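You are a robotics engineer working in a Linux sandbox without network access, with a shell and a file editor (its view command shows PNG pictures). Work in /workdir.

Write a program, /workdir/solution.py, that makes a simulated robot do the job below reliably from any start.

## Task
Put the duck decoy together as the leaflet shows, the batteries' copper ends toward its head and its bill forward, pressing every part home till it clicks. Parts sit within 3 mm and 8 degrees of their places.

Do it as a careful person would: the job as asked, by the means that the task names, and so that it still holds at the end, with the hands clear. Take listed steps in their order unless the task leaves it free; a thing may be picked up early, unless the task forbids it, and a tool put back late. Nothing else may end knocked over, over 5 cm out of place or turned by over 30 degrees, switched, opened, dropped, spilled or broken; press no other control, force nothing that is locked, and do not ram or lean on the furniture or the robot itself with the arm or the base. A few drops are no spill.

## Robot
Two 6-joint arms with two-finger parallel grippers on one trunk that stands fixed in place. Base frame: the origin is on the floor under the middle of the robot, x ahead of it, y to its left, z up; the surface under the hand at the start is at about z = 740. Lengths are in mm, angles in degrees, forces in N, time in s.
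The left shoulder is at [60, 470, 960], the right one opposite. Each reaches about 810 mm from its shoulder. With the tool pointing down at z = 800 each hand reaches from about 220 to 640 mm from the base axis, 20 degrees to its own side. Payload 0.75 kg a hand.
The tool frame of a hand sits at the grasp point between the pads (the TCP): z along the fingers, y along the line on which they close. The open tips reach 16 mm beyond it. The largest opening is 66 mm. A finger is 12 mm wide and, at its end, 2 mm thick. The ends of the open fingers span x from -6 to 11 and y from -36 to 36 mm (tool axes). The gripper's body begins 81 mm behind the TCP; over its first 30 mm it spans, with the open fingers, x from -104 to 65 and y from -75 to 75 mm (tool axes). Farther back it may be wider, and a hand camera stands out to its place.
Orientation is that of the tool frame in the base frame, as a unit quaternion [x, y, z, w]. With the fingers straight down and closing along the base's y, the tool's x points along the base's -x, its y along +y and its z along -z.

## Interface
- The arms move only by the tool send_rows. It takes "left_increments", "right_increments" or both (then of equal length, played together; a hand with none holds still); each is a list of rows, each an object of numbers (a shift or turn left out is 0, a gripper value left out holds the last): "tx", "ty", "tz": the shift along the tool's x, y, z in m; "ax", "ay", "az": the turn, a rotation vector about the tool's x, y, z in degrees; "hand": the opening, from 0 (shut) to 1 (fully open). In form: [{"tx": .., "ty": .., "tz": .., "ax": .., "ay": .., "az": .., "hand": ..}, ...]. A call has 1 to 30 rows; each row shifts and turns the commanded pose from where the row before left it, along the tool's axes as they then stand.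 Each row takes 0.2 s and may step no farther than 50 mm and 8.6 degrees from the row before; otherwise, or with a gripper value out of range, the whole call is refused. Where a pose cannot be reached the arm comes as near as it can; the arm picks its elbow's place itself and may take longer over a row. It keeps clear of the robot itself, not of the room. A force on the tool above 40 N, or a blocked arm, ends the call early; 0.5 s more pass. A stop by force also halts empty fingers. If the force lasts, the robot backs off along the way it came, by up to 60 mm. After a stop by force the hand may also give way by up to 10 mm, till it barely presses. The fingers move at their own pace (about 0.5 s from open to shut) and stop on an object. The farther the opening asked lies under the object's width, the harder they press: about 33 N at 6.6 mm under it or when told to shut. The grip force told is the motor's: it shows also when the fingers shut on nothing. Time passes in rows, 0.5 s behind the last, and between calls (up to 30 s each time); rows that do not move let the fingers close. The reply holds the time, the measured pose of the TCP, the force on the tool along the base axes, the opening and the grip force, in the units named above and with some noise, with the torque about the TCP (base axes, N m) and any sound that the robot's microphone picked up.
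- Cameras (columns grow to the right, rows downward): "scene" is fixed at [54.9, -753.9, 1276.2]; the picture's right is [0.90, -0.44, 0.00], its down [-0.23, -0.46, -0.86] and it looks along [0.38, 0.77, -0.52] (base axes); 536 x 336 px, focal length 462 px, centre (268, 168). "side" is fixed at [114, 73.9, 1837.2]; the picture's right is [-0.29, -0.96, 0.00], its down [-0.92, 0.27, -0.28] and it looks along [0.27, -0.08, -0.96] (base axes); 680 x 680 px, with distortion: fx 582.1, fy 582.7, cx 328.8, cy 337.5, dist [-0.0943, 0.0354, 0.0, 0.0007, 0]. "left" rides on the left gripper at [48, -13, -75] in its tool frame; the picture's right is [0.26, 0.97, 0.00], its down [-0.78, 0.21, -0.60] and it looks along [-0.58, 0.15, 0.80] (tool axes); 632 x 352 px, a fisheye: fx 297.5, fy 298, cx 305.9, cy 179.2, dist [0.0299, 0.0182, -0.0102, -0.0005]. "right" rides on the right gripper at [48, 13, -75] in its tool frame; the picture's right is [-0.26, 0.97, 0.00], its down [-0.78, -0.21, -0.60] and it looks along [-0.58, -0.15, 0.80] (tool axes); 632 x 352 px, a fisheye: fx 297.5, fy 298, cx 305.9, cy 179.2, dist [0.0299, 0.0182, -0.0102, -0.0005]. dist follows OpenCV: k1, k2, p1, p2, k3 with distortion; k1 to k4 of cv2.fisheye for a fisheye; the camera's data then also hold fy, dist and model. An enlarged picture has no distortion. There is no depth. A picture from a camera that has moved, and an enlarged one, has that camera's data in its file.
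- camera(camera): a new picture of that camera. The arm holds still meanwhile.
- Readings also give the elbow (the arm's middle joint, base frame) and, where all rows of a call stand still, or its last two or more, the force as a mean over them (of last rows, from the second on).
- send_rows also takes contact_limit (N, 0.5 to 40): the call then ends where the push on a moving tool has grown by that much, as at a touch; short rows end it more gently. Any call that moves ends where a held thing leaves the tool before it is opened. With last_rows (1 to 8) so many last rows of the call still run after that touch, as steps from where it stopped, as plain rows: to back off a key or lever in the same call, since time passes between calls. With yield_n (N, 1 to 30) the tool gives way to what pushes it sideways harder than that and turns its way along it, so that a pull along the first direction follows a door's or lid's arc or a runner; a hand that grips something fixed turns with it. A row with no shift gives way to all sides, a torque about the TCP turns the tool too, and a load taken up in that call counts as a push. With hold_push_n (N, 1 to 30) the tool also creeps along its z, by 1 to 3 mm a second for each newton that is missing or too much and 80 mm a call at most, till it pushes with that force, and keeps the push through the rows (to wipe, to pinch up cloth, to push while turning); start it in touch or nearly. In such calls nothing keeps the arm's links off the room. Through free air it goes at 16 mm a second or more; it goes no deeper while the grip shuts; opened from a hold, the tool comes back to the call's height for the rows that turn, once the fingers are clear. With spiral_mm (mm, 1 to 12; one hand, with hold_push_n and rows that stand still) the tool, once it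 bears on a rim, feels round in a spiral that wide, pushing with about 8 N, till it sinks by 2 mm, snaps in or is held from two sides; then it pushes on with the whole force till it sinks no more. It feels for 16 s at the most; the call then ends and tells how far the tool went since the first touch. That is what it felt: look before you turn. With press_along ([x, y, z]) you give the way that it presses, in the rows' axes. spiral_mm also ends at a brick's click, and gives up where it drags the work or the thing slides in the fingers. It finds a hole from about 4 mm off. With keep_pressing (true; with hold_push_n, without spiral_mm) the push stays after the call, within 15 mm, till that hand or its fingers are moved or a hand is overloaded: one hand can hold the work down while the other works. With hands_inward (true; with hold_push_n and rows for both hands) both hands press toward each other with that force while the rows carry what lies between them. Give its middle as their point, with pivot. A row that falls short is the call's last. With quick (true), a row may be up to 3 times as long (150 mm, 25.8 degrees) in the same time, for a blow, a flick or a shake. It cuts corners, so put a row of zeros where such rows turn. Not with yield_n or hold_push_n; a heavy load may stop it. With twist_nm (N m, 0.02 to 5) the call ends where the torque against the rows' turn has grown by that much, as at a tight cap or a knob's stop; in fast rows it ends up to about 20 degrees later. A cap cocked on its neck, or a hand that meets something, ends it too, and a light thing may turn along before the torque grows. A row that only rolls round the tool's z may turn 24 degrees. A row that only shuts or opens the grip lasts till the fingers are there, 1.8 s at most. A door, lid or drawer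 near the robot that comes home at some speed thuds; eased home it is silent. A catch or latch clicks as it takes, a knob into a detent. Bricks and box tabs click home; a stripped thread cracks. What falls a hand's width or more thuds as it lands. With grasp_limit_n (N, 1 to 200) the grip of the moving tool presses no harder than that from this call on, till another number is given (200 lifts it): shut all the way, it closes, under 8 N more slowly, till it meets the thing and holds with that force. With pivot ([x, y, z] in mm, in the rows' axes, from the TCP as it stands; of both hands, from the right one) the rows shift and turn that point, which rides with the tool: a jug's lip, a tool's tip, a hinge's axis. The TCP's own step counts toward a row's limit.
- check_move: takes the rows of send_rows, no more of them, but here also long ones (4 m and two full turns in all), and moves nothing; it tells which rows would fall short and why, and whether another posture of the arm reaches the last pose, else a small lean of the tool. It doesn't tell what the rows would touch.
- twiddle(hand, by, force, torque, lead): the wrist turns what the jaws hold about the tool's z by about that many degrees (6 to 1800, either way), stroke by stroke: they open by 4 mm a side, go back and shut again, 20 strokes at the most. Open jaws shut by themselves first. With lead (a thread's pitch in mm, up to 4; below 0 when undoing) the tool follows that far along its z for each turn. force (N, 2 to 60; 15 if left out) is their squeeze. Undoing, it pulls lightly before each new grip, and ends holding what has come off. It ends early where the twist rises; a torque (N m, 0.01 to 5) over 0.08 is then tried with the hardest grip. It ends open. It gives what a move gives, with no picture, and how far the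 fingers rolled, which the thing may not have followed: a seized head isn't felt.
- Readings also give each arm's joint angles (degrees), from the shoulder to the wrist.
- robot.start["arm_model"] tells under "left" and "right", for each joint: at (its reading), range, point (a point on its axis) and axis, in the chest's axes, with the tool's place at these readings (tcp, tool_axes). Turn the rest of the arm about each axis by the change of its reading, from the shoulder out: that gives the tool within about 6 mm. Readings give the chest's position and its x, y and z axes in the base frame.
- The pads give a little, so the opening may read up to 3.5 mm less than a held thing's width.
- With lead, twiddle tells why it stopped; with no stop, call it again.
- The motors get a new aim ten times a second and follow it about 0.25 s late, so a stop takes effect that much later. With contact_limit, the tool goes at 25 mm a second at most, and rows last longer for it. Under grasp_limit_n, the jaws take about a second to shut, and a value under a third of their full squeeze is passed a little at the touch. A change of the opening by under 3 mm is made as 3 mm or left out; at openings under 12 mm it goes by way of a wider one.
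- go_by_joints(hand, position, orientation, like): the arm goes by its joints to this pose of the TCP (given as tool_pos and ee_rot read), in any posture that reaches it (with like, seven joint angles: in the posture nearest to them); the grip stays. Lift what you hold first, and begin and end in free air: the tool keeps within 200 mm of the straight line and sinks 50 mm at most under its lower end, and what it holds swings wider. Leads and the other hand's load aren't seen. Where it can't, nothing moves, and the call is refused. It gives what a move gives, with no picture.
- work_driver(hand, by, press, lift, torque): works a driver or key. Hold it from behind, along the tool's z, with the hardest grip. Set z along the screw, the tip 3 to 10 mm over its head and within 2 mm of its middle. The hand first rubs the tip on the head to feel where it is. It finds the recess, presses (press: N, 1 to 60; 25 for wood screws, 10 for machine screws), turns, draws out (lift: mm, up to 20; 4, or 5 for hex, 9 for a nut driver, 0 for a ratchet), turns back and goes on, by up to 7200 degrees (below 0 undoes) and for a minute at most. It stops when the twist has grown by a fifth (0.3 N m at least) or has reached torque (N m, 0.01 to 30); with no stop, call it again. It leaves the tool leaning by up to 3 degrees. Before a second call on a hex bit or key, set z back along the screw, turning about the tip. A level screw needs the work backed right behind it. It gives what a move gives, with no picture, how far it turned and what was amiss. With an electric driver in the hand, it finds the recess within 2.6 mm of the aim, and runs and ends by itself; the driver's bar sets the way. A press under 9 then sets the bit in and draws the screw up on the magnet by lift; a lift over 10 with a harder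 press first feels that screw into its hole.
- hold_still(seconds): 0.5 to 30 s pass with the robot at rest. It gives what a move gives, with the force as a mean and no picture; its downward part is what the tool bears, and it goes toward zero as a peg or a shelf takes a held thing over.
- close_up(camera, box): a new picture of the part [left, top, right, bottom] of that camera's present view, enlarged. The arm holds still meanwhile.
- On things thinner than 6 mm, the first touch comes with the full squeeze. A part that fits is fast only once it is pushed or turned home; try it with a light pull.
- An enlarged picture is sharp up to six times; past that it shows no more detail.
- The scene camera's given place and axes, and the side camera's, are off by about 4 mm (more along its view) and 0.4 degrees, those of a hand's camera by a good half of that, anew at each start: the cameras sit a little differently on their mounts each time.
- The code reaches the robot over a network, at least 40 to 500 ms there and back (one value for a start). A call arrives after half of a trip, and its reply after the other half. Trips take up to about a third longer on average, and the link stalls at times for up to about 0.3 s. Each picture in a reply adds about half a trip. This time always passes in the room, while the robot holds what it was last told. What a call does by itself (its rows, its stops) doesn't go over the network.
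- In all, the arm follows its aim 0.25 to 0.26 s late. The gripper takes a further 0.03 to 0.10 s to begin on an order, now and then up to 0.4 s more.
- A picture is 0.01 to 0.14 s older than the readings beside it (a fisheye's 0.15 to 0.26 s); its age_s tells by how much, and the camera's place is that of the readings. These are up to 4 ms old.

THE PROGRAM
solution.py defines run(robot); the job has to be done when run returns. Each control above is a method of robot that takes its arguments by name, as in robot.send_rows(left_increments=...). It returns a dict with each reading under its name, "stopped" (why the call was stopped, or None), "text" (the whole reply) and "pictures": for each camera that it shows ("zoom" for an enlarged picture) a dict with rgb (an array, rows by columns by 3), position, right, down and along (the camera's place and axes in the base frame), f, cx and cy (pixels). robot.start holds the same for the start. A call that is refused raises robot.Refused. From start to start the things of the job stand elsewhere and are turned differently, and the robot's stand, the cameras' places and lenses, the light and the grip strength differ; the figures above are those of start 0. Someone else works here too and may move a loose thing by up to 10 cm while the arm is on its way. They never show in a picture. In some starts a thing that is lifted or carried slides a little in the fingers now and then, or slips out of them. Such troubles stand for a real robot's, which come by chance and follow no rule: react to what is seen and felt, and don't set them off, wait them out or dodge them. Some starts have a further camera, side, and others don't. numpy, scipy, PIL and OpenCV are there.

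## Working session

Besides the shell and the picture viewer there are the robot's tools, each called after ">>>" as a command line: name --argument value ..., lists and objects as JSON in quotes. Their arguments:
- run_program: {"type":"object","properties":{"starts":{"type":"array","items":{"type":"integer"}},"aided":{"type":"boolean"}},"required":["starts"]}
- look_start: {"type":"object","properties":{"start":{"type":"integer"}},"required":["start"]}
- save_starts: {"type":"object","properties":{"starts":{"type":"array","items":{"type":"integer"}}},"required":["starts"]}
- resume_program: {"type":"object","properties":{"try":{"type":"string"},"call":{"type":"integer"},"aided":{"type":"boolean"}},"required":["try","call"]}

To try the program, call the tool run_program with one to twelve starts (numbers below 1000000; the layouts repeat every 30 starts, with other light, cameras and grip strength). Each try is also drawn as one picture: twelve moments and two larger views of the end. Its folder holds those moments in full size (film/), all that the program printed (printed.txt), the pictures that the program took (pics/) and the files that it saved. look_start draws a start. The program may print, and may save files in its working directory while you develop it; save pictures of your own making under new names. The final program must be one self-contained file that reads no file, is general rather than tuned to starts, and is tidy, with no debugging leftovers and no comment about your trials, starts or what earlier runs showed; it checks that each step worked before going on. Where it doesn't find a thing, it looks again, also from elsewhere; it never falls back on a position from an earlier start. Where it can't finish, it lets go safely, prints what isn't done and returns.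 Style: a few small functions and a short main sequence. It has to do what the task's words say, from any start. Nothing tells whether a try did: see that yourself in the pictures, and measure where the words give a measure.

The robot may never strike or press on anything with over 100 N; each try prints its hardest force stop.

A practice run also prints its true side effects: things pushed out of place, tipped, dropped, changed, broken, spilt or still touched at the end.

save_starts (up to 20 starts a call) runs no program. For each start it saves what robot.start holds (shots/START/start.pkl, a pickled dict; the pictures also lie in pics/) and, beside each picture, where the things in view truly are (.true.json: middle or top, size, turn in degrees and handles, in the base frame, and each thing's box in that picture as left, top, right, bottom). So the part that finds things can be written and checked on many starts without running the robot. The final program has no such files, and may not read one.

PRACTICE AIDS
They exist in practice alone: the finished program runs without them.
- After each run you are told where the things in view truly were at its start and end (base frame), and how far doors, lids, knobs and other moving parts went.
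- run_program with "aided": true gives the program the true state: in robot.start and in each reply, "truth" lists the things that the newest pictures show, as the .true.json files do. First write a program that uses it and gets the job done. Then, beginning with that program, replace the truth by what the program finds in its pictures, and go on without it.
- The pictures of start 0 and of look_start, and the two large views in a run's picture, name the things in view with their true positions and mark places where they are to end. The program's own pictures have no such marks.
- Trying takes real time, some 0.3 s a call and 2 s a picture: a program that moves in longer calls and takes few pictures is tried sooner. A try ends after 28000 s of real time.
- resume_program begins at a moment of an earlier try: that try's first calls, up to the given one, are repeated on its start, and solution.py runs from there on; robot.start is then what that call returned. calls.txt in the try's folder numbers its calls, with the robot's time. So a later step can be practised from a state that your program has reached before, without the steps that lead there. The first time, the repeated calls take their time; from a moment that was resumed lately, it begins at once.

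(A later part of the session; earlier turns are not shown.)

```bash
cd /workdir/src; cat a_geometry.py b_vision.py c_models.py
```

```text
"""Assembles the duck decoy: batteries, receiver, hatch, head and wings, in the leaflet's order.

Lengths are in mm and angles in degrees. A pose is a 4 x 4 matrix, in the base frame unless it says otherwise.
"""
import re
from collections import namedtuple
from contextlib import suppress
from functools import lru_cache
from itertools import product
from operator import attrgetter

import cv2
import numpy as np
from scipy.linalg import eigvalsh
from scipy.ndimage import gaussian_filter, gaussian_filter1d
from scipy.optimize import least_squares
from scipy.sparse.csgraph import csgraph_from_dense, dijkstra
from scipy.spatial import ConvexHull
from scipy.spatial.transform import Rotation


class Trouble(Exception):
    """A step did not work, and may be tried again."""


class GiveUp(Exception):
    """The job cannot go on."""


# ---------------------------------------------------------------- poses

def pose(R=np.eye(3), p=(0, 0, 0)):
    T = np.eye(4)
    T[:3, :3], T[:3, 3] = R, p
    return T


def shift(x=0., y=0., z=0.):
    return pose(p=(x, y, z))


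def turn(x=0., y=0., z=0.):
    return pose(cv2.Rodrigues(np.radians([x, y, z], dtype=float))[0])


def inv(T):
    return pose(T[:3, :3].T, -T[:3, :3].T @ T[:3, 3])


def carry(T, points):
    return np.asarray(points, float) @ T[:3, :3].T + T[:3, 3]


def unit(v):
    return v / np.maximum(np.linalg.norm(v, axis=-1, keepdims=True), 1e-9)


def nudge(T, d):
    """T shifted by d[:3] and turned about its own origin by d[3:], both along the outer axes."""
    return pose(turn(*d[3:])[:3, :3] @ T[:3, :3], T[:3, 3] + d[:3])


def gap(A, B):
    """The nudge that takes B to A."""
    return np.r_[A[:3, 3] - B[:3, 3], np.degrees(Rotation.from_matrix(A[:3, :3] @ B[:3, :3].T).as_rotvec())]


def apart(A, B):
    """Distance and angle between two poses."""
    return np.linalg.norm(gap(A, B).reshape(2, 3), axis=1)


# ---------------------------------------------------------------- shapes

def box(x, y, z):
    return np.array(list(product(x, y, z)), float)


def rect(x, y, z):
    return box(x, y, [z])[[0, 2, 3, 1]]


def ring(axis, centre, a, b=None, n=28):
    """A circle or ellipse round the axis 0, 1 or 2."""
    t = np.linspace(0, 2 * np.pi, n, endpoint=False)
    return np.roll(np.c_[a * np.cos(t), (b or a) * np.sin(t), 0 * t], axis + 1, axis=1) + centre


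def rod(axis, centre, ends, radius):
    return np.vstack([ring(axis, centre + np.eye(3)[axis] * end, radius) for end in ends])


class Solid:
    """A convex body. With a tint, its outline is looked for in pictures."""

    def __init__(self, points, tint=None):
        hull = ConvexHull(points)
        self.points, self.faces, self.tint = hull.points[hull.vertices], hull.points[hull.simplices], tint
        self.planes = np.unique(hull.equations.round(4), axis=0)
        self.low, self.high = hull.min_bound, hull.max_bound

    def hides(self, eye, points, slack):
        a = self.planes[:, :3] @ eye + self.planes[:, 3] + slack
        b = (points - eye) @ self.planes[:, :3].T
        t = -a / np.where(np.abs(b) < 1e-9, 1e-9, b)
        return np.where(b < 0, t, 0).max(1) < np.minimum(np.where(b >= 0, t, 1).min(1), 1)

    def distance(self, points, limit):
        near = points[np.all((points > self.low - limit) & (points < self.high + limit), axis=1)]
        return (near @ self.planes[:, :3].T + self.planes[:, 3]).max(1).min(initial=limit)


class Shape:
    """Convex solids and, for the cameras, closed lines (points, tint) on them."""

    def __init__(self, solids, lines=()):
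        self.solids, self.lines = solids, list(lines)
        self.points = np.vstack([s.points for s in solids])
        self.middle = (self.points.min(0) + self.points.max(0)) / 2
        self.radius = np.linalg.norm(self.points - self.middle, axis=1).max()

    @lru_cache(None)
    def skin(self, spacing=9.):
        """Points all over the surface."""
        found = []
        for face in np.vstack([s.faces for s in self.solids]):
            n = int(np.linalg.norm(face - np.roll(face, 1, 0), axis=1).max() / spacing * 1.5) + 1
            found.append(np.array([(i, j, n - i - j) for i in range(n + 1) for j in range(n + 1 - i)]) @ face / n)
        found = np.vstack(found)
        found = found[np.argsort(-np.linalg.norm(found - self.middle, axis=1))]
        return found[np.unique(np.floor(found / spacing), axis=0, return_index=True)[1]]

    def distance(self, T, points, limit):
        """How near the points come to the shape at pose T, up to limit; below 0 is inside."""
        points = carry(inv(T), points)
        points = points[np.linalg.norm(points - self.middle, axis=1) < self.radius + limit]
        return min(s.distance(points, limit) for s in self.solids) if len(points) else limit

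    def hides(self, T, eye, points, slack=.3):
        eye, points = carry(inv(T), eye), carry(inv(T), points)
        return np.any([s.hides(eye, points, slack) for s in self.solids], axis=0)

    def edges(self, view, T, spacing=5.):
        """Visible edge points (shape's frame), with their outward normals in the picture and their tints."""
        lines, found = list(self.lines), []
        for s in self.solids:
            if s.tint:
                outline = cv2.convexHull(np.float32(view.pixels(carry(T, s.points))), returnPoints=False)
                lines.append((s.points[outline[:, 0]], s.tint))
        for P, tint in lines:
            P = np.vstack([P, P[:1]])
            u = view.pixels(carry(T, P))
            step = np.diff(u, axis=0)
            sense = np.sign(np.sum(u[:-1, 0] * step[:, 1] - u[:-1, 1] * step[:, 0]))
            run = np.r_[0, np.cumsum(np.minimum(np.linalg.norm(step, axis=1), 900))]
            at = np.arange(spacing / 2, run[-1], spacing)
            k = np.searchsorted(run, at) - 1
            X = P[k] + (P[k + 1] - P[k]) * ((at - run[k]) / (run[k + 1] - run[k]))[:, None]
            found.append(np.c_[X, unit(step[k])[:, ::-1] * [sense, -sense], np.tile(tint, (len(k), 1))])
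        found = np.vstack(found)
        found = found[view.shows(carry(T, found[:, :3]))]
        found = found[~self.hides(T, view.eye, carry(T, found[:, :3]))]
        return found[:, :3], found[:, 3:5], found[:, 5:]


# ---------------------------------------------------------------- seeing

def camera_pose(picture):
    u, _, v = np.linalg.svd(np.c_[picture["right"], picture["down"], picture["along"]])
    return pose(u @ v, picture["position"])


class View:
    """An enlarged picture of a hand's camera, with the things that may cover others in it."""

    def __init__(self, picture, arm, covers=()):
        self.arm, self.read, self.covers = arm, arm.read, list(covers)
        self.f, self.centre = picture["f"], np.array([picture["cx"], picture["cy"]]) - .5
        self.image, self.fingers = np.sqrt(np.float32(picture["rgb"]) + 10), finger_shape(round(arm.width))
        self.place()

    def poses(self, error):
        """True poses of the tool and the camera, given the arm's errors."""
        tool = self.arm.forward(self.read + error[:6])
        return tool, tool @ nudge(self.arm.mount, error[6:])

    def place(self):
        self.tool, self.camera = self.poses(self.arm.error)
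        self.eye, self.inward = self.camera[:3, 3], inv(self.camera)

    def pixels(self, points):
        X = carry(self.inward, points)
        return X[..., :2] / np.maximum(X[..., 2:], 5) * self.f + self.centre

    def rays(self, pixels):
        xy = (np.asarray(pixels) - self.centre) / self.f
        return unit(np.concatenate([xy, np.ones_like(xy[..., :1])], axis=-1)) @ self.camera[:3, :3].T

    def shows(self, points):
        u = self.pixels(points)
        seen = np.all((u > 3) & (u < np.array(self.image.shape[1::-1]) - 4), axis=1)
        for shape, T in self.covers + [(self.fingers, self.tool)]:
            seen[seen] = ~shape.hides(T, self.eye, points[seen], -1.)
        return seen & (carry(self.inward, points)[:, 2] > 15)

    def crossings(self, u, normal, tint, reach):
        """Places and strengths of the colour steps met within reach pixels along each normal."""
        t = np.arange(-reach - 4, reach + 5)[:, None]
        strips = [np.float32(u[:, None] + s * normal[:, None, ::-1] * [1, -1] + t * normal[:, None])
                  for s in (-1.5, 0, 1.5)]
        colour = np.mean([cv2.remap(self.image, m, None, cv2.INTER_LINEAR, None, cv2.BORDER_REPLICATE)
                          for m in strips], axis=0)
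        fall = -gaussian_filter1d(colour, 1., axis=1, order=1)[:, 3:-3]
        fall = (fall * tint[:, None]).sum(2) + np.linalg.norm(fall, axis=2) * (1 - np.linalg.norm(tint, axis=1))[:, None]
        a, b, c = fall[:, :-2], fall[:, 1:-1], fall[:, 2:]
        peak = (b > a) & (b >= c) & (b > .06)
        at = np.arange(-reach, reach + 1) + np.where(peak, .5 * (a - c) / np.minimum(a - 2 * b + c, -1e-6), 0)
        return at, np.where(peak, b / (np.abs(b) + .25), 0)


class Match(namedtuple("Match", "pose share least count", defaults=(0., 0., 0))):
    """A fitted pose, the share of its edge points that show (least: in the worst direction), and their number."""
    score = property(lambda self: (self.share - .5) * self.count)


def fit(shape, views, guess, spread, reaches=(16, 8, 4, 3), axes=np.eye(3)):
    """Draws the shape's edges onto those in the views.

    spread says how far the guess may be off, in mm along and degrees about the axes.
    """
    T, scaled = guess, np.kron(np.eye(2), axes) / spread
    prior = scaled @ scaled.T
    for reach in reaches:
        rows = []
        for view in views:
            X, normal, tint = shape.edges(view, T)
            if len(X):
                u = view.pixels(carry(T, X))
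                slope = [((view.pixels(carry(nudge(T, d), X)) - u) * normal).sum(1) * 100 for d in np.eye(6) / 100]
                grain = np.maximum(1, view.f / np.linalg.norm(carry(T, X) - view.eye, axis=1) / 4)[:, None]
                at, strength = view.crossings(u, normal, tint, 2 * reach + 2)
                rows.append((np.transpose(slope) / grain, at / grain, strength, normal))
        if not rows:
            return Match(guess)
        J, at, strength, normal = (np.vstack(column) for column in zip(*rows))
        step, each = np.zeros(6), np.arange(len(J))
        for blur in np.geomspace(reach * .7, max(.9, reach * .2), 6):
            likely = strength * np.exp(-.5 * ((at - (J @ step)[:, None]) / blur) ** 2)
            weight, aim = likely.max(1) / max(blur, 1.5) ** 2, at[each, likely.argmax(1)]
            step = np.linalg.solve(J.T @ (J * weight[:, None]) + prior, J.T @ (weight * aim) - prior @ gap(T, guess))
        T = nudge(T, step)
    met = likely.max(1) > .15
    shares = eigvalsh(normal[met].T @ normal[met], normal.T @ normal + np.eye(2))
    return Match(T, met.mean(), shares[0], len(J))


def best_fit(shape, views, guesses, *how):
    return max((fit(shape, views, T, *how) for T in guesses), key=lambda m: m.score, default=Match(None))


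def search(shape, view, guesses, radius, keep=3, level=False):
    """Slides each guess over the picture by up to radius mm; gives the poses that match best.

    They are swung about the camera, or with level shifted at their height.
    """
    if not guesses:
        return []
    scale = view.f / np.linalg.norm(carry(guesses[len(guesses) // 2], shape.middle) - view.eye)
    coarse = int(np.clip(shape.radius * scale / 12, 2, 6))
    blur, n, found = max(1., coarse * .35), int(radius * scale / coarse) + 1, []
    smooth = cv2.GaussianBlur(view.image, (0, 0), blur)
    gx, gy = (cv2.Sobel(smooth, -1, *d, scale=blur / 8) for d in ((1, 0), (0, 1)))
    energy = np.sum(gx * gx + gy * gy, axis=2) + .03

    @lru_cache(None)
    def response(sector, tint):
        fall = -cv2.addWeighted(gx, np.cos(sector * np.pi / 8), gy, np.sin(sector * np.pi / 8), 0)
        along = np.linalg.norm(fall, axis=2)
        along = np.clip(3 * fall @ np.float32(tint), 0, along) if any(tint) else along
        match = cv2.dilate((along ** 2 / energy) ** 2, np.ones((coarse + 1, coarse + 1)))[::coarse, ::coarse]
        return np.pad(match - match.mean(), n + 1)

    for T in guesses:
        X, normal, tint = shape.edges(view, T, 2. * coarse)
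        if len(X) >= 8:
            cells = np.rint(view.pixels(carry(T, X)) / coarse).astype(int) + 1
            sectors = np.rint(np.arctan2(normal[:, 1], normal[:, 0]) * 8 / np.pi).astype(int) % 16
            score = sum(response(s, tuple(t))[y:y + 2 * n + 1, x:x + 2 * n + 1]
                        for (x, y), s, t in zip(cells, sectors, tint)) / len(X)
            slide = (np.array(np.unravel_index(score.argmax(), score.shape)[::-1]) - n) * coarse
            middle = carry(T, shape.middle)
            was, now = view.rays(view.pixels(middle) + [[0, 0], slide])
            swing = shift(*view.eye) @ turn(*np.degrees(np.cross(was, now))) @ shift(*-view.eye)
            move = shift(*(now / now[2] - was / was[2]) * (middle - view.eye)[2]) if level else swing
            found.append((score.max(), move @ T))
    return [T for _, T in sorted(found, key=lambda f: -f[0])[:keep]]


# ---------------------------------------------------------------- what the things look like

# A tint is the change of colour from outside an edge to inside it; the shorter it is, the more any change counts.
LIGHT, DARK, RED, ANY = (.58, .58, .58), (-.58, -.58, -.58), (.8, -.5, -.3), (0, 0, 0)
COPPER, YELLOW, GREEN, BLUE = (.8, -.2, -.6), (.45, .35, -.8), (-.75, .65, .1), (-.6, -.6, .5)
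PAPER, GLOSSY_GREEN = (-.6, -.1, .8), (-.45, .39, .06)
RIM, TABLE = 866, -126  # the height of the bay's rim over the floor, and the table's top in the duck's frame


@lru_cache(None)
def finger_shape(width):
    """The fingers at this opening, in the tool frame."""
    w = width / 2
    finger = np.vstack([rect((-2.8, 7.4), (w, w + 1), 16), rect((-16.7, 15.8), (w + 3, w + 19.4), -25),
                        rect((-26, 28), (w + 3, w + 27), -50), rect((-26, 28), (w + 3, w + 27), -70)])
    return Shape([Solid(finger), Solid(finger * [1, -1, 1])])


@lru_cache(None)
def hand_shape(width):
    """The fingers with their rail, the cameras and the wrist."""
    return Shape(finger_shape(width).solids + [Solid(box(*sides)) for sides in (
        ((-20, 20), (-75, 75), (-92, -70)), ((52, 65), (-26, 26), (-95, -78)),
        ((-110, -45), (-25, 25), (-130, -84)), ((-38, 25), (-28, 28), (-230, -92)))])


@lru_cache(None)
def hand_points(width):
    """Points on the hand, close together on the fingers' ends."""
    fine = finger_shape(width).skin(4.)
    return np.vstack([fine[fine[:, 2] > -28], hand_shape(width).skin(14.)])


FOREARM = Shape([Solid(rod(2, (0, 0, 0), (-20, 320), 44))])


def duck_shape():
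    """The body, from the middle of the bay's rim, x toward the breast."""
    ribs = [(-156, 4, -6, -14), (-120, 32, -5, -45), (-74, 51, -4, -80), (-30, 59, -4, -92), (30, 61, -4, -96),
            (74, 56, -4, -93), (110, 43, -8, -84), (135, 24, -20, -68), (146, 4, -38, -48)]
    hull = np.vstack([ring(0, (x, 0, (top + low) / 2), wide, (top - low) / 2, 12) for x, wide, top, low in ribs])
    x, y = hull[:, 0], hull[:, 1]
    flank = np.vstack([hull[(abs(x) <= 74) & (y > 31)], box((-74, 74), (31, 34), (-80, 0))])
    solids = [Solid(flank), Solid(flank * [1, -1, 1]), Solid(hull[x <= -74]), Solid(hull[x >= 74]),
              Solid(box((71, 74), (-34, 34), (-35, 0))), Solid(box((-74, -71), (-34, 34), (-35, 0))),
              Solid(box((-74, 74), (-34, 34), (-90, -36))), Solid(rod(2, (107, 0, 0), (-20, 1.4), 18.2)),
              Solid(box((-62, 92), (-52, 52), (TABLE, TABLE + 6)))]
    for side in (1, -1):
        solids += [Solid(rod(1, (37.2, 0, -41.8), (side * 56, side * 71.8), 9.9), DARK),
                   Solid(rod(1, (37.2, 0, -41.8), (side * 71, side * 88.8), 3.9), ANY)]
    lines = [(rect((-71, 71), (-31, 31), 0), DARK), (ring(2, (107, 0, 1.8), 11.3), DARK),
             (ring(2, (107, 0, 1.8), 18.5), ANY), (rect((66.3, 70.3), (-9, 9), -7), LIGHT),
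             (rect((-41.9, -37.9), (-9, 9), -7), LIGHT), (rect((-66.7, -46.9), (-15.9, 15.9), -23.6), LIGHT),
             (rect((-19, -4.6), (19.8, 22.6), -33.3), LIGHT), (rect((-27.6, 3.9), (-5.7, 5.7), -30), LIGHT),
             (rect((24.3, 55.9), (-5.7, 5.7), -30), LIGHT), (rect((47.8, 62.2), (19.8, 22.6), -33.3), RED),
             (rect((53.6, 56.4), (14, 28.4), -33.3), RED)]
    lines += [(rect((-58, -55.6), (y - .8, y + .8), -33.1), LIGHT) for y in (-7.5, -2.5, 2.5, 7.5)]
    return Shape(solids, lines)


def head_shape():
    """From the middle of the collar's underside, x toward the bill."""
    ball = np.vstack([ring(0, (np.sin(a), 0, 0), np.cos(a), n=24) for a in np.radians(range(-84, 85, 12))])
    bill = [ring(0, (26, 0, 39.4), 12.3, 11.1), ring(0, (70.8, 0, 28.1), 4.4, 3.9), ring(0, (73.8, 0, 27.6), 2.1)]
    return Shape([Solid(ball * [31.1, 20.6, 22.6] + [6.4, 0, 40.2], GLOSSY_GREEN), Solid(np.vstack(bill), YELLOW),
                  Solid(np.r_[ring(2, (0, 0, 5), 17.5), ring(2, (0, 0, 32), 14.1)], GLOSSY_GREEN),
                  Solid(rod(2, (0, 0, 0), (0, 5), 18.3), LIGHT),
                  Solid(np.r_[rod(2, (0, 0, 0), (-14, 0), 10.9), ring(2, (0, 0, -16), 8.9)], DARK)],
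                 [(ring(1, (18, y, 47), 3), DARK) for y in (-18.2, 18.2)])


def hatch_shape():
    """From the middle of the plate's underside."""
    chevron = np.array([(-.8, 28, 3.7), (8.1, 0, 3.7), (-.8, -28, 3.7), (.8, -28, 3.7), (9.7, 0, 3.7), (.8, 28, 3.7)])
    return Shape([Solid(box((-75, 75), (-35, 35), (0, 2.9))), Solid(box((-70, 70), (-30, 30), (-7, 0))),
                  Solid(box((-23.5, 23.5), (-6, 6), (3, 18)))],
                 [(rect((-75, 75), (-35, 35), 3), ANY), (rect((-23.4, 23.4), (-5.7, 5.7), 18.2), ANY),
                  (rect((-70, 70), (-30, 30), -7), ANY), (rect((-68, 68), (-28, 28), -7), DARK)]
                 + [((chevron + [x, 0, 0]) * [end, 1, 1], DARK) for x in (28, 42, 56) for end in (1, -1)])


def wing_shape():
    """From the hub's mouth, y toward the tip, z out of the brown side."""
    outline = [(8.4, 34), (29.4, 47), (40.4, 73), (41.4, 119), (35.4, 166), (21.4, 199), (7.4, 215), (-.6, 219),
               (-8.6, 217), (-14.6, 211), (-29.6, 184), (-39.6, 145), (-42.6, 95), (-36.6, 58), (-8.6, 34)]
    return Shape([Solid(np.r_[rod(1, (0, 0, 0), (0, 42.4), 7.8), ring(1, (0, 52, 0), 3)], DARK),
                  Solid([(x, y, z) for x, y in outline for z in (-1.7, 1.5)], ANY)],
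                 [(rect((-37.3, -8.8), (58.7, 115.7), 1.7), BLUE)])


DUCK, HEAD, HATCH, WING = duck_shape(), head_shape(), hatch_shape(), wing_shape()
BATTERY = Shape([Solid(np.r_[rod(0, (0, 0, 0), (-24.4, 7), 12.9), ring(0, (-25, 0, 0), 12.3)], DARK),
                 Solid(np.r_[rod(0, (0, 0, 0), (7, 22.9), 12.9), ring(0, (23.5, 0, 0), 12.3)], COPPER)],
                [(ring(0, (-25.1, 0, 0), 10), LIGHT), (ring(0, (24.8, 0, 0), 3.5), ANY)])
RECEIVER = Shape([Solid(box((-6.8, 6.8), (-12.8, 12.8), (-12, 12)), YELLOW)], [(rect((-4, 4), (-9, 9), 12.5), DARK)])
LEAFLET = Shape([Solid(np.r_[rect((0, 193), (-210, 210), 0), rect((135, 139), (-210, 210), 265)])],
                [(np.array([(0, -210, 1), (0, 210, 1), (135, 210, 265), (135, -210, 265)]) + [-.5, 0, .3], PAPER)])
# To keep clear of, in the duck's frame: the receiver's socket, the block, the wings' pads, the wall, the neighbours.
FIXTURES = Shape([Solid(box((115, 164), (-153, -104), (TABLE, TABLE + 22))),
                  Solid(box((420, 450), (-2000, 2000), (TABLE, 600)))]
                 + [Solid(box(x, np.multiply(y, side), z)) for side in (1, -1) for x, y, z in (
                     ((-66.7, -46.9), (13.4, 15.9), (-36, -23.6)), ((-141, -71), (198, 305), (TABLE, TABLE + 17)),
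                     ((-400, 450), (495, 2000), (TABLE, TABLE + 50)), ((145, 450), (600, 2000), (TABLE, 145)))])
# The robot's own stand, in the base frame.
STAND = Shape([Solid(box((-400, 185), (-640, 640), (700, 838)))]
              + [Solid(rod(2, (60, y, 0), (838, 1000), 85)) for y in (-470, 470)])
```

```bash
cd /workdir/src; cat d_arm.py e_bench.py
```

```text
# ---------------------------------------------------------------- the arms

LOWEST, HIGHEST = np.array([-120, -90, 14, -172, 12, -172]), np.array([130, 69, 160, 172, 123, 172])
UPPER_ARM, LOWER_ARM, HAND = np.array([59.55, 0, 300]), 300., 199.75
SWING = np.array([6, 4, 6, 10, 10, 10])  # what the joints can follow in one row
FINE = np.array([.05, .05, .07, .12, .12, .3])  # the least move that is worth making
STIFFNESS = np.array([4, 6, 5, 1.6, 2.2, 1.6])  # N m a degree
WIDEST, EMPTY, PACE = 66., 1., 15  # the jaws open, and shut on nothing; mm a row in free air near things


def about_y(angle):
    c, s = np.cos(np.radians(angle)), np.sin(np.radians(angle))
    return np.array([[c, 0, s], [0, 1, 0], [-s, 0, c]])


def about_z(angle):
    c, s = np.cos(np.radians(angle)), np.sin(np.radians(angle))
    return np.array([[c, -s, 0], [s, c, 0], [0, 0, 1]])


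class Arm:
    """One arm. Its joint angles q are the true ones: the readings plus the errors found by calibration."""

    def __init__(self, robot, name):
        self.robot, self.name, self.side = robot, name, 1 if name == "right" else -1
        self.shoulder = np.array([60, -470 * self.side, 960.])
        self.error = np.zeros(12)  # of the six joints, then the nudge of the camera on its mount
        self.trim = np.zeros((2, 6))  # what the commands lack for joints that move down, and up
        self.held, self.clicked, self.adrift = None, False, True  # held is a part and its pose in the tool frame
        self.note(robot.hold_still(seconds=1.5))
        self.aim, self.lens = self.read, robot.camera(camera=name)["pictures"][name]
        self.mount = inv(self.forward(self.read)) @ camera_pose(self.lens)

    q = property(lambda self: self.read + self.error[:6])
    tool = property(lambda self: self.forward(self.q))

    def links(self, q):
        """The poses of the forearm, at the elbow, and of the tool."""
        R = about_z(self.side * q[0]) @ about_y(q[1])
        forearm = pose(R @ about_y(q[2]), self.shoulder + R @ UPPER_ARM)
        R = forearm[:3, :3] @ about_z(self.side * q[3]) @ about_y(q[4]) @ about_z(self.side * q[5])
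        return forearm, pose(R, forearm[:3, 3] + LOWER_ARM * forearm[:3, 2] + HAND * R[:, 2])

    def forward(self, q):
        return self.links(q)[1]

    def body(self, q, width):
        """Shapes and poses of the forearm and the hand."""
        return list(zip((FOREARM, hand_shape(round(width))), self.links(q)))

    def load(self):
        """The same for what the hand holds, if anything."""
        return [(self.held[0].shape, self.tool @ self.held[1])] if self.held else []

    def points(self, q, width):
        forearm, tool = self.links(q)
        return np.r_[carry(forearm, FOREARM.skin(22.)), carry(tool, hand_points(round(width)))]

    def joints(self, T):
        """The joint angles for a tool pose, or for an array of them."""
        x, y, z = np.moveaxis(T[..., :3, 3] - HAND * T[..., :3, 2] - self.shoulder, -1, 0)
        upper, kink = np.linalg.norm(UPPER_ARM), np.arctan2(UPPER_ARM[0], UPPER_ARM[2])
        bend = np.arccos(np.clip((x * x + y * y + z * z - upper ** 2 - LOWER_ARM ** 2) / (2 * upper * LOWER_ARM), -1, 1))
        pan = np.arctan2(y, x)
        lean = np.arctan2(np.hypot(x, y), z) - np.arctan2(np.sin(bend), upper / LOWER_ARM + np.cos(bend))
        x, y, z = np.moveaxis(T[..., :3, :3], (-2, -1), (0, 1))
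        x, y = np.cos(pan) * x + np.sin(pan) * y, np.cos(pan) * y - np.sin(pan) * x
        x, z = np.cos(lean + bend) * x - np.sin(lean + bend) * z, np.cos(lean + bend) * z + np.sin(lean + bend) * x
        wrist = np.arctan2(y[2], x[2]), np.arccos(np.clip(z[2], -1, 1)), np.arctan2(z[1], -z[0])
        q = np.degrees(np.stack([pan, lean - kink, bend + kink, *wrist], axis=-1))
        return q * [self.side, 1, 1, self.side, 1, self.side]

    def spare(self, T):
        """How far the joints are from their limits at a tool pose; below 0 it is out of reach."""
        q = self.joints(T) - self.error[:6]
        return np.minimum((q - LOWEST) / [1, 1, 2.5, 1, 1, 1], HIGHEST - q).min(-1)

    def note(self, reply):
        def reading(what):
            return reply[f"{self.name}_{what}"]
        self.read = self.joints(pose(Rotation.from_quat(reading("ee_rot")).as_matrix(), reading("tool_pos")))
        self.width, self.force, self.angles = reading("grip_width"), np.array(reading("force")), reading("joint angles")

    def play(self, rows, **how):
        """Plays rows and listens for a part going home or coming out; gives the reason if they were stopped."""
        reply = self.robot.send_rows(**{self.name + "_increments": rows}, **how)
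        self.note(reply)
        for sound in re.findall("snap|click|pop", str(reply.get("heard"))):
            self.clicked = sound != "pop"
        if reply["stopped"] or how:
            self.aim, self.adrift = self.read, True
        return reply["stopped"]

    def send(self, rows):
        for k in range(0, len(rows), 30):
            stopped = self.play(rows[k:k + 30])
            if stopped:
                raise Trouble(f"the {self.name} arm was stopped: {stopped}")

    def feel(self, way, force):
        """Presses along a way, feels round for the hole, and pushes on into it with this force."""
        self.play([{}] * 3, hold_push_n=force, spiral_mm=4, press_along=(way @ self.forward(self.read)[:3, :3]).tolist())

    def anchor(self):
        """Makes the commanded pose known again, in free air."""
        T = self.forward(self.read)
        with suppress(self.robot.Refused):
            self.note(self.robot.go_by_joints(hand=self.name, position=T[:3, 3].tolist(), like=self.angles,
                                              orientation=Rotation.from_matrix(T[:3, :3]).as_quat().tolist()))
            self.aim, self.adrift = self.joints(T), False

    def rows(self, aim, step):
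        """The rows that take the commanded joint angles to these."""
        n, excess = int(np.max(np.abs(aim - self.aim) / SWING)) + 1, 2
        while excess > 1:
            poses = [self.forward(q) for q in np.linspace(self.aim, aim, n + 1)]
            moves = np.array([gap(inv(A) @ B, np.eye(4)) for A, B in zip(poses, poses[1:])])
            excess = np.max(np.linalg.norm(moves.reshape(-1, 2, 3), axis=2) / [step, min(8, step / 4)])
            n = max(n + 1, int(n * excess))
        self.aim, moves[:, :3] = aim, moves[:, :3] / 1000
        return [dict(zip(("tx", "ty", "tz", "ax", "ay", "az"), move.tolist())) for move in moves]

    def command(self, q, way):
        """The command that holds the joints at q, ahead of their sag and of the friction of those that move a way."""
        elbow, wrist = carry(self.links(q)[0], [(0, 0, 0), (0, 0, LOWER_ARM)]) - self.shoulder
        load = (np.hypot(*elbow[:2]) * .6 + np.hypot(*wrist[:2])) / 72
        sag, friction = np.array([[0, .2 + .16 * load, .25, 0, 0, 0], [.15, .2 + .12 * load, .38, .15, .2, .15]])
        return q - self.error[:6] - sag + way * friction + (self.trim[0] * (1 - way) + self.trim[1] * (1 + way)) / 2

    def move(self, path, step):
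        """Moves through these joint angles; at the pace for free air it learns from what it misses."""
        rows, last, way = [], self.q, np.zeros(6)
        for q in path:
            moving = np.abs(q - last) > FINE
            turned, way = np.any(moving & (np.sign(q - last) != way)), np.where(moving, np.sign(q - last), way)
            rows += self.rows(self.command(last, way * .9), 30) if turned and step < 20 else []
            rows += self.rows(self.command(q, way), step)
            last = np.where(moving, q, last)
        self.send(rows + [{}])
        self.trim += (step == PACE) * .6 * np.clip(path[-1] - self.q, -.5, .5) * [way < 0, way > 0]

    def line(self, T):
        """Joint angles along the straight way to T; what the hand holds turns about its own origin."""
        grip = self.held[1] if self.held else np.eye(4)
        start, way = self.tool @ grip, gap(T @ grip, self.tool @ grip)
        n = int(np.max(apart(T, self.tool) / [10, 4])) + 1
        poses = np.array([nudge(start, way * k / n) @ inv(grip) for k in range(n + 1)])
        if self.spare(poses[1:]).min() > -1 and np.abs(np.diff(self.joints(poses), axis=0)).max() < 25:
            return self.joints(poses[1:])

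    def straight(self, T, step=PACE):
        path = self.line(T)
        if path is None:
            raise Trouble(f"the {self.name} arm cannot go straight on from here")
        self.move(path, step)

    def settle(self, T, along, tolerance):
        """Goes straight to T through free air, and works off what friction has left; along one way it matters less."""
        for _ in range(5):
            self.straight(T)
            miss = gap(self.tool, T)
            print('     settle', miss[:3], self.trim[:, :3].round(2).tolist())  #dev
            if np.linalg.norm(np.r_[miss[:3] - .7 * along * (along @ miss[:3]), miss[3:] / 2]) < tolerance:
                break

    def lean(self, T, point, force):
        """Pushes on a point with this force, by leading the soft joints' command past the pose T."""
        q, at = self.joints(T), carry(inv(T), point)
        slopes = [(carry(self.forward(q + d / 100), at) - point) * 100 for d in np.eye(6)]
        way = np.clip((self.joints(shift(*unit(force) * 2) @ T) - q) / FINE, -1, 1)
        return self.play(self.rows(self.command(q, way) + np.degrees(slopes @ force) / 1000 / STIFFNESS, 8) + [{}])

    def grip(self, width):
        self.send([{"hand": min(width / WIDEST, 1.)}, {}])

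    def look(self, point, radius, covers=()):
        """A view of the ball round a point."""
        X = carry(inv(self.tool @ self.mount), point)
        off = np.arctan2(np.hypot(*X[:2]), X[2])
        centre = unit(X[:2]) * off * (1 + .04 * off ** 2) * self.lens["f"] + [self.lens["cx"], self.lens["cy"]]
        size, half = self.lens["rgb"].shape[1::-1], np.arctan(radius / np.linalg.norm(X)) * self.lens["f"]
        centre = np.clip(centre, 0, size)
        corners = np.clip([centre - half, centre + half], 0, size).astype(int)
        picture = self.robot.close_up(camera=self.name, box=corners.ravel().tolist())["pictures"]["zoom"]
        self.read = self.joints(camera_pose(picture) @ inv(self.mount))
        return View(picture, self, covers)


# ---------------------------------------------------------------- the bench: where things are, and the free ways

class Bench:
    def __init__(self, robot, parts):
        self.robot, self.arms = robot, [Arm(robot, "right"), Arm(robot, "left")]
        self.duck, self.leaflet, self.parts, self.sightings = None, None, parts, []
        self.random = np.random.default_rng(0)

    @property
    def table(self):
        return self.duck[2, 3] + TABLE

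    def other(self, arm):
        return self.arms[arm is self.arms[0]]

    def things(self, *but):
        """Shapes and poses of what has been found on the bench."""
        return ([(shape, T) for shape, T in ((DUCK, self.duck), (LEAFLET, self.leaflet)) if T is not None]
                + [(part.shape, part.place.pose) for part in self.parts if part.place and part not in but])

    def room(self, points, *but, limit=30., besides=()):
        """How near the points come to anything, up to limit."""
        if self.duck is None:
            return min(limit, points[:, 2].min() - RIM - 135)
        limit, zones = min(limit, points[:, 2].min() - self.table), [(FIXTURES, self.duck), (STAND, np.eye(4))]
        if self.leaflet is None:
            zones += [(LEAFLET, self.duck @ shift(145, y, TABLE)) for y in (-90, 90)]
        for shape, T in [*self.things(*but), *zones, *besides]:
            limit = shape.distance(T, points, limit)
        return limit

    def clearance(self, arm, q, limit=30.):
        """How near the arm, with what it holds, comes to anything, the other arm included."""
        points, other = arm.points(q, arm.width), self.other(arm)
        if arm.held:
            points = np.r_[points, carry(arm.forward(q) @ arm.held[1], arm.held[0].shape.skin())]
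        return self.room(points, limit=limit, besides=other.body(other.q, other.width) + other.load())

    def travel(self, arm, goal):
        """Takes the arm to these joint angles through free air."""
        if arm.adrift:
            arm.anchor()
        ends = [(arm.forward(q)[:3, 3], self.clearance(arm, q) - 2) for q in (arm.q, goal)]

        def free(q):
            need = min([25] + [room + .2 * np.linalg.norm(arm.forward(q)[:3, 3] - at) for at, room in ends])
            return self.clearance(arm, q) >= need

        for attempt in range(200):
            rise = np.outer(self.random.uniform(0, min(attempt * 4, 45), 2), [0, -1, 0, 0, 0, 0])
            vias = np.array([arm.q, goal]) + rise + self.random.normal(0, attempt / 10, (2, 6))
            stops = [arm.q, *np.clip(vias, LOWEST, HIGHEST), goal]
            path = [q for a, b in zip(stops, stops[1:])
                    for q in np.linspace(a, b, int(np.max(np.abs(b - a) / [2, 2, 2, 4, 4, 6])) + 2)[1:]]
            if all(free(path[k]) for k in self.random.permutation(len(path))):
                return arm.move(stops[1:], 45)
        raise Trouble(f"there is no free way for the {arm.name} arm")

    def park(self, arm):
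        if arm.q[0] > -25:
            self.travel(arm, np.array([-35, -20, 105, 0, 95, 0.]))

    def use(self, arm):
        """Gets the other arm out of this one's way, unless it holds a part."""
        if not self.other(arm).held:
            self.park(self.other(arm))
        return arm

    def viewpoints(self, arm, target, distances, slant=50, room=45, count=60):
        """Joint angles from which the arm's camera sees the target past its fingers."""
        found, ray = [], arm.mount[:3, :3] @ unit(np.array([0, -.33, 1]))
        for _ in range(3000):
            lean = turn(z=self.random.uniform(-180, 180)) @ turn(y=180 - slant * self.random.uniform() ** .5)
            camera = shift(*target) @ lean @ turn(z=self.random.uniform(-180, 180))
            camera = camera @ shift(z=-self.random.uniform(*distances))
            tool = camera @ turn(*np.degrees(np.cross(ray, [0, 0, 1]))) @ shift(*-arm.mount[:3, 3])
            if arm.spare(tool) > 5 and self.room(arm.points(arm.joints(tool), WIDEST), limit=room) >= room:
                if not any(shape.hides(T, camera[:3, 3], [target + [0, 0, 20]])[0] for shape, T in self.things()[:2]):
                    found.append(arm.joints(tool))
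            if len(found) == count:
                break
        return found

    def view_from(self, arm, q, target, radius, covers=()):
        self.travel(self.use(arm), q)
        return arm.look(target, radius, covers)

    def view_of(self, target, radius, distances, but=(), toward=np.zeros(3)):
        """A view of the target from a posture near the present one, if possible from the side toward; or None."""
        for slant, arm in product((55 if toward.any() else 25, 60), self.arms[::1 if target[1] < 0 else -1]):
            spots = self.viewpoints(arm, target, distances, slant, 35, 12)
            if spots:
                eyes = unit(np.array([(arm.forward(q) @ arm.mount)[:3, 3] for q in spots]) - target)
                way = np.abs(spots - arm.q) @ [1, 1, 1, .5, .5, .3]
                return self.view_from(arm, spots[np.argmin(way - 400 * eyes @ toward)], target, radius, self.things(*but))

    def find_duck(self):
        """Looks over the bench until the body's bay shows."""
        guesses = [shift(x, y, RIM) @ turn(z=yaw)
                   for x, y, yaw in product((380, 450, 520), range(-320, 401, 60), range(-9, 10, 3))]
        for y, arm in product((0, -200, 200, 0, -350, 350), self.arms):
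            target = np.array([450, y, RIM])
            spots = y * arm.side < 150 and self.viewpoints(arm, target, (350, 430), 35, count=15)
            if spots:
                view = self.view_from(arm, min(spots, key=lambda q: np.abs(q - arm.q).sum()), target, 260)
                shown = [T for T in guesses if view.shows(T[None, :3, 3])[0]]
                match = best_fit(DUCK, [view], search(DUCK, view, shown, 70, 8), [20, 20, 20, 5, 5, 5])
                print('  first', arm.name, y, '%.2f' % match.share, match.count)  #dev
                if match.share > .78 and match.count > 170:
                    self.duck, self.sightings = shift(*match.pose[:2, 3], RIM), [(view, view.inward @ match.pose)]
                    return self.calibrate()
        raise Trouble("the duck's body is not in sight")

    def sight_duck(self, view):
        """Finds the duck in a view and learns from it."""
        axis = self.duck[:3, 3] - view.eye
        guesses = [nudge(self.duck, np.r_[axis * k, unit(axis) * a]) for k in (0, -.06, .06) for a in range(-9, 10, 3)]
        found = [self.duck] + search(DUCK, view, guesses, np.linalg.norm(axis) / 6, 4)
        match = best_fit(DUCK, [view], found, [10, 10, 10, 4, 4, 4])
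        print('  sight', view.arm.name, '%.2f' % match.share, match.count)  #dev
        if match.share > .72:
            self.sightings.append((view, view.inward @ match.pose))
            self.calibrate()

    def calibrate(self):
        """Fits the duck's pose and both arms' errors to all sightings of the duck."""
        usual = np.tile([.6, .6, .6, 2, 2, 3, 2, 2, 2, .25, .25, .25], 2)

        def misfit(x):
            duck, errors = shift(*x[:3]) @ turn(z=x[3]), dict(zip(self.arms, x[4:].reshape(2, 12)))
            each = [gap(v.poses(errors[v.arm])[1] @ T, duck) / [.4, .4, .4, .25, .25, .25] for v, T in self.sightings]
            return np.r_[np.ravel(each), (x[2] - RIM) / 2, x[4:] / usual]

        x = np.r_[self.duck[:3, 3], gap(self.duck, np.eye(4))[5], self.arms[0].error, self.arms[1].error]
        x = least_squares(misfit, x, loss="soft_l1", f_scale=2, max_nfev=20).x
        self.duck, self.arms[0].error, self.arms[1].error = shift(*x[:3]) @ turn(z=x[3]), x[4:16], x[16:]
        off = np.abs(misfit(x)[:6 * len(self.sightings)]).reshape(-1, 6).max(1)
        self.misfit = off  #dev
        if len(off) > 5 and off.max() > 6:
            print('  dropped', off)  #dev
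            del self.sightings[off.argmax()]
            self.calibrate()

    def learn_arm(self, arm):
        """Views the duck from postures as unlike as may be, which shows the arm's errors."""
        chosen, target = [arm.q], carry(self.duck, (15, 0, 0))
        for count, distances, slant in ((7, (190, 330), 50), (3, (190, 330), 50), (5, (300, 450), 65)):
            spots = self.viewpoints(arm, target, distances, slant, count=120)
            for _ in range(count if spots else 0):
                chosen.append(max(spots, key=lambda q: np.linalg.norm((chosen - q) * [3, 2, 2, 1, 2, .5], axis=1).min()))
            for q in sorted(chosen[-count:] if spots else [], key=lambda q: q[3]):
                self.sight_duck(self.view_from(arm, q, target, 110))
            if sum(view.arm is arm for view, _ in self.sightings) >= 7:
                return
        raise Trouble(f"the {arm.name} hand's camera does not make out the duck")
```

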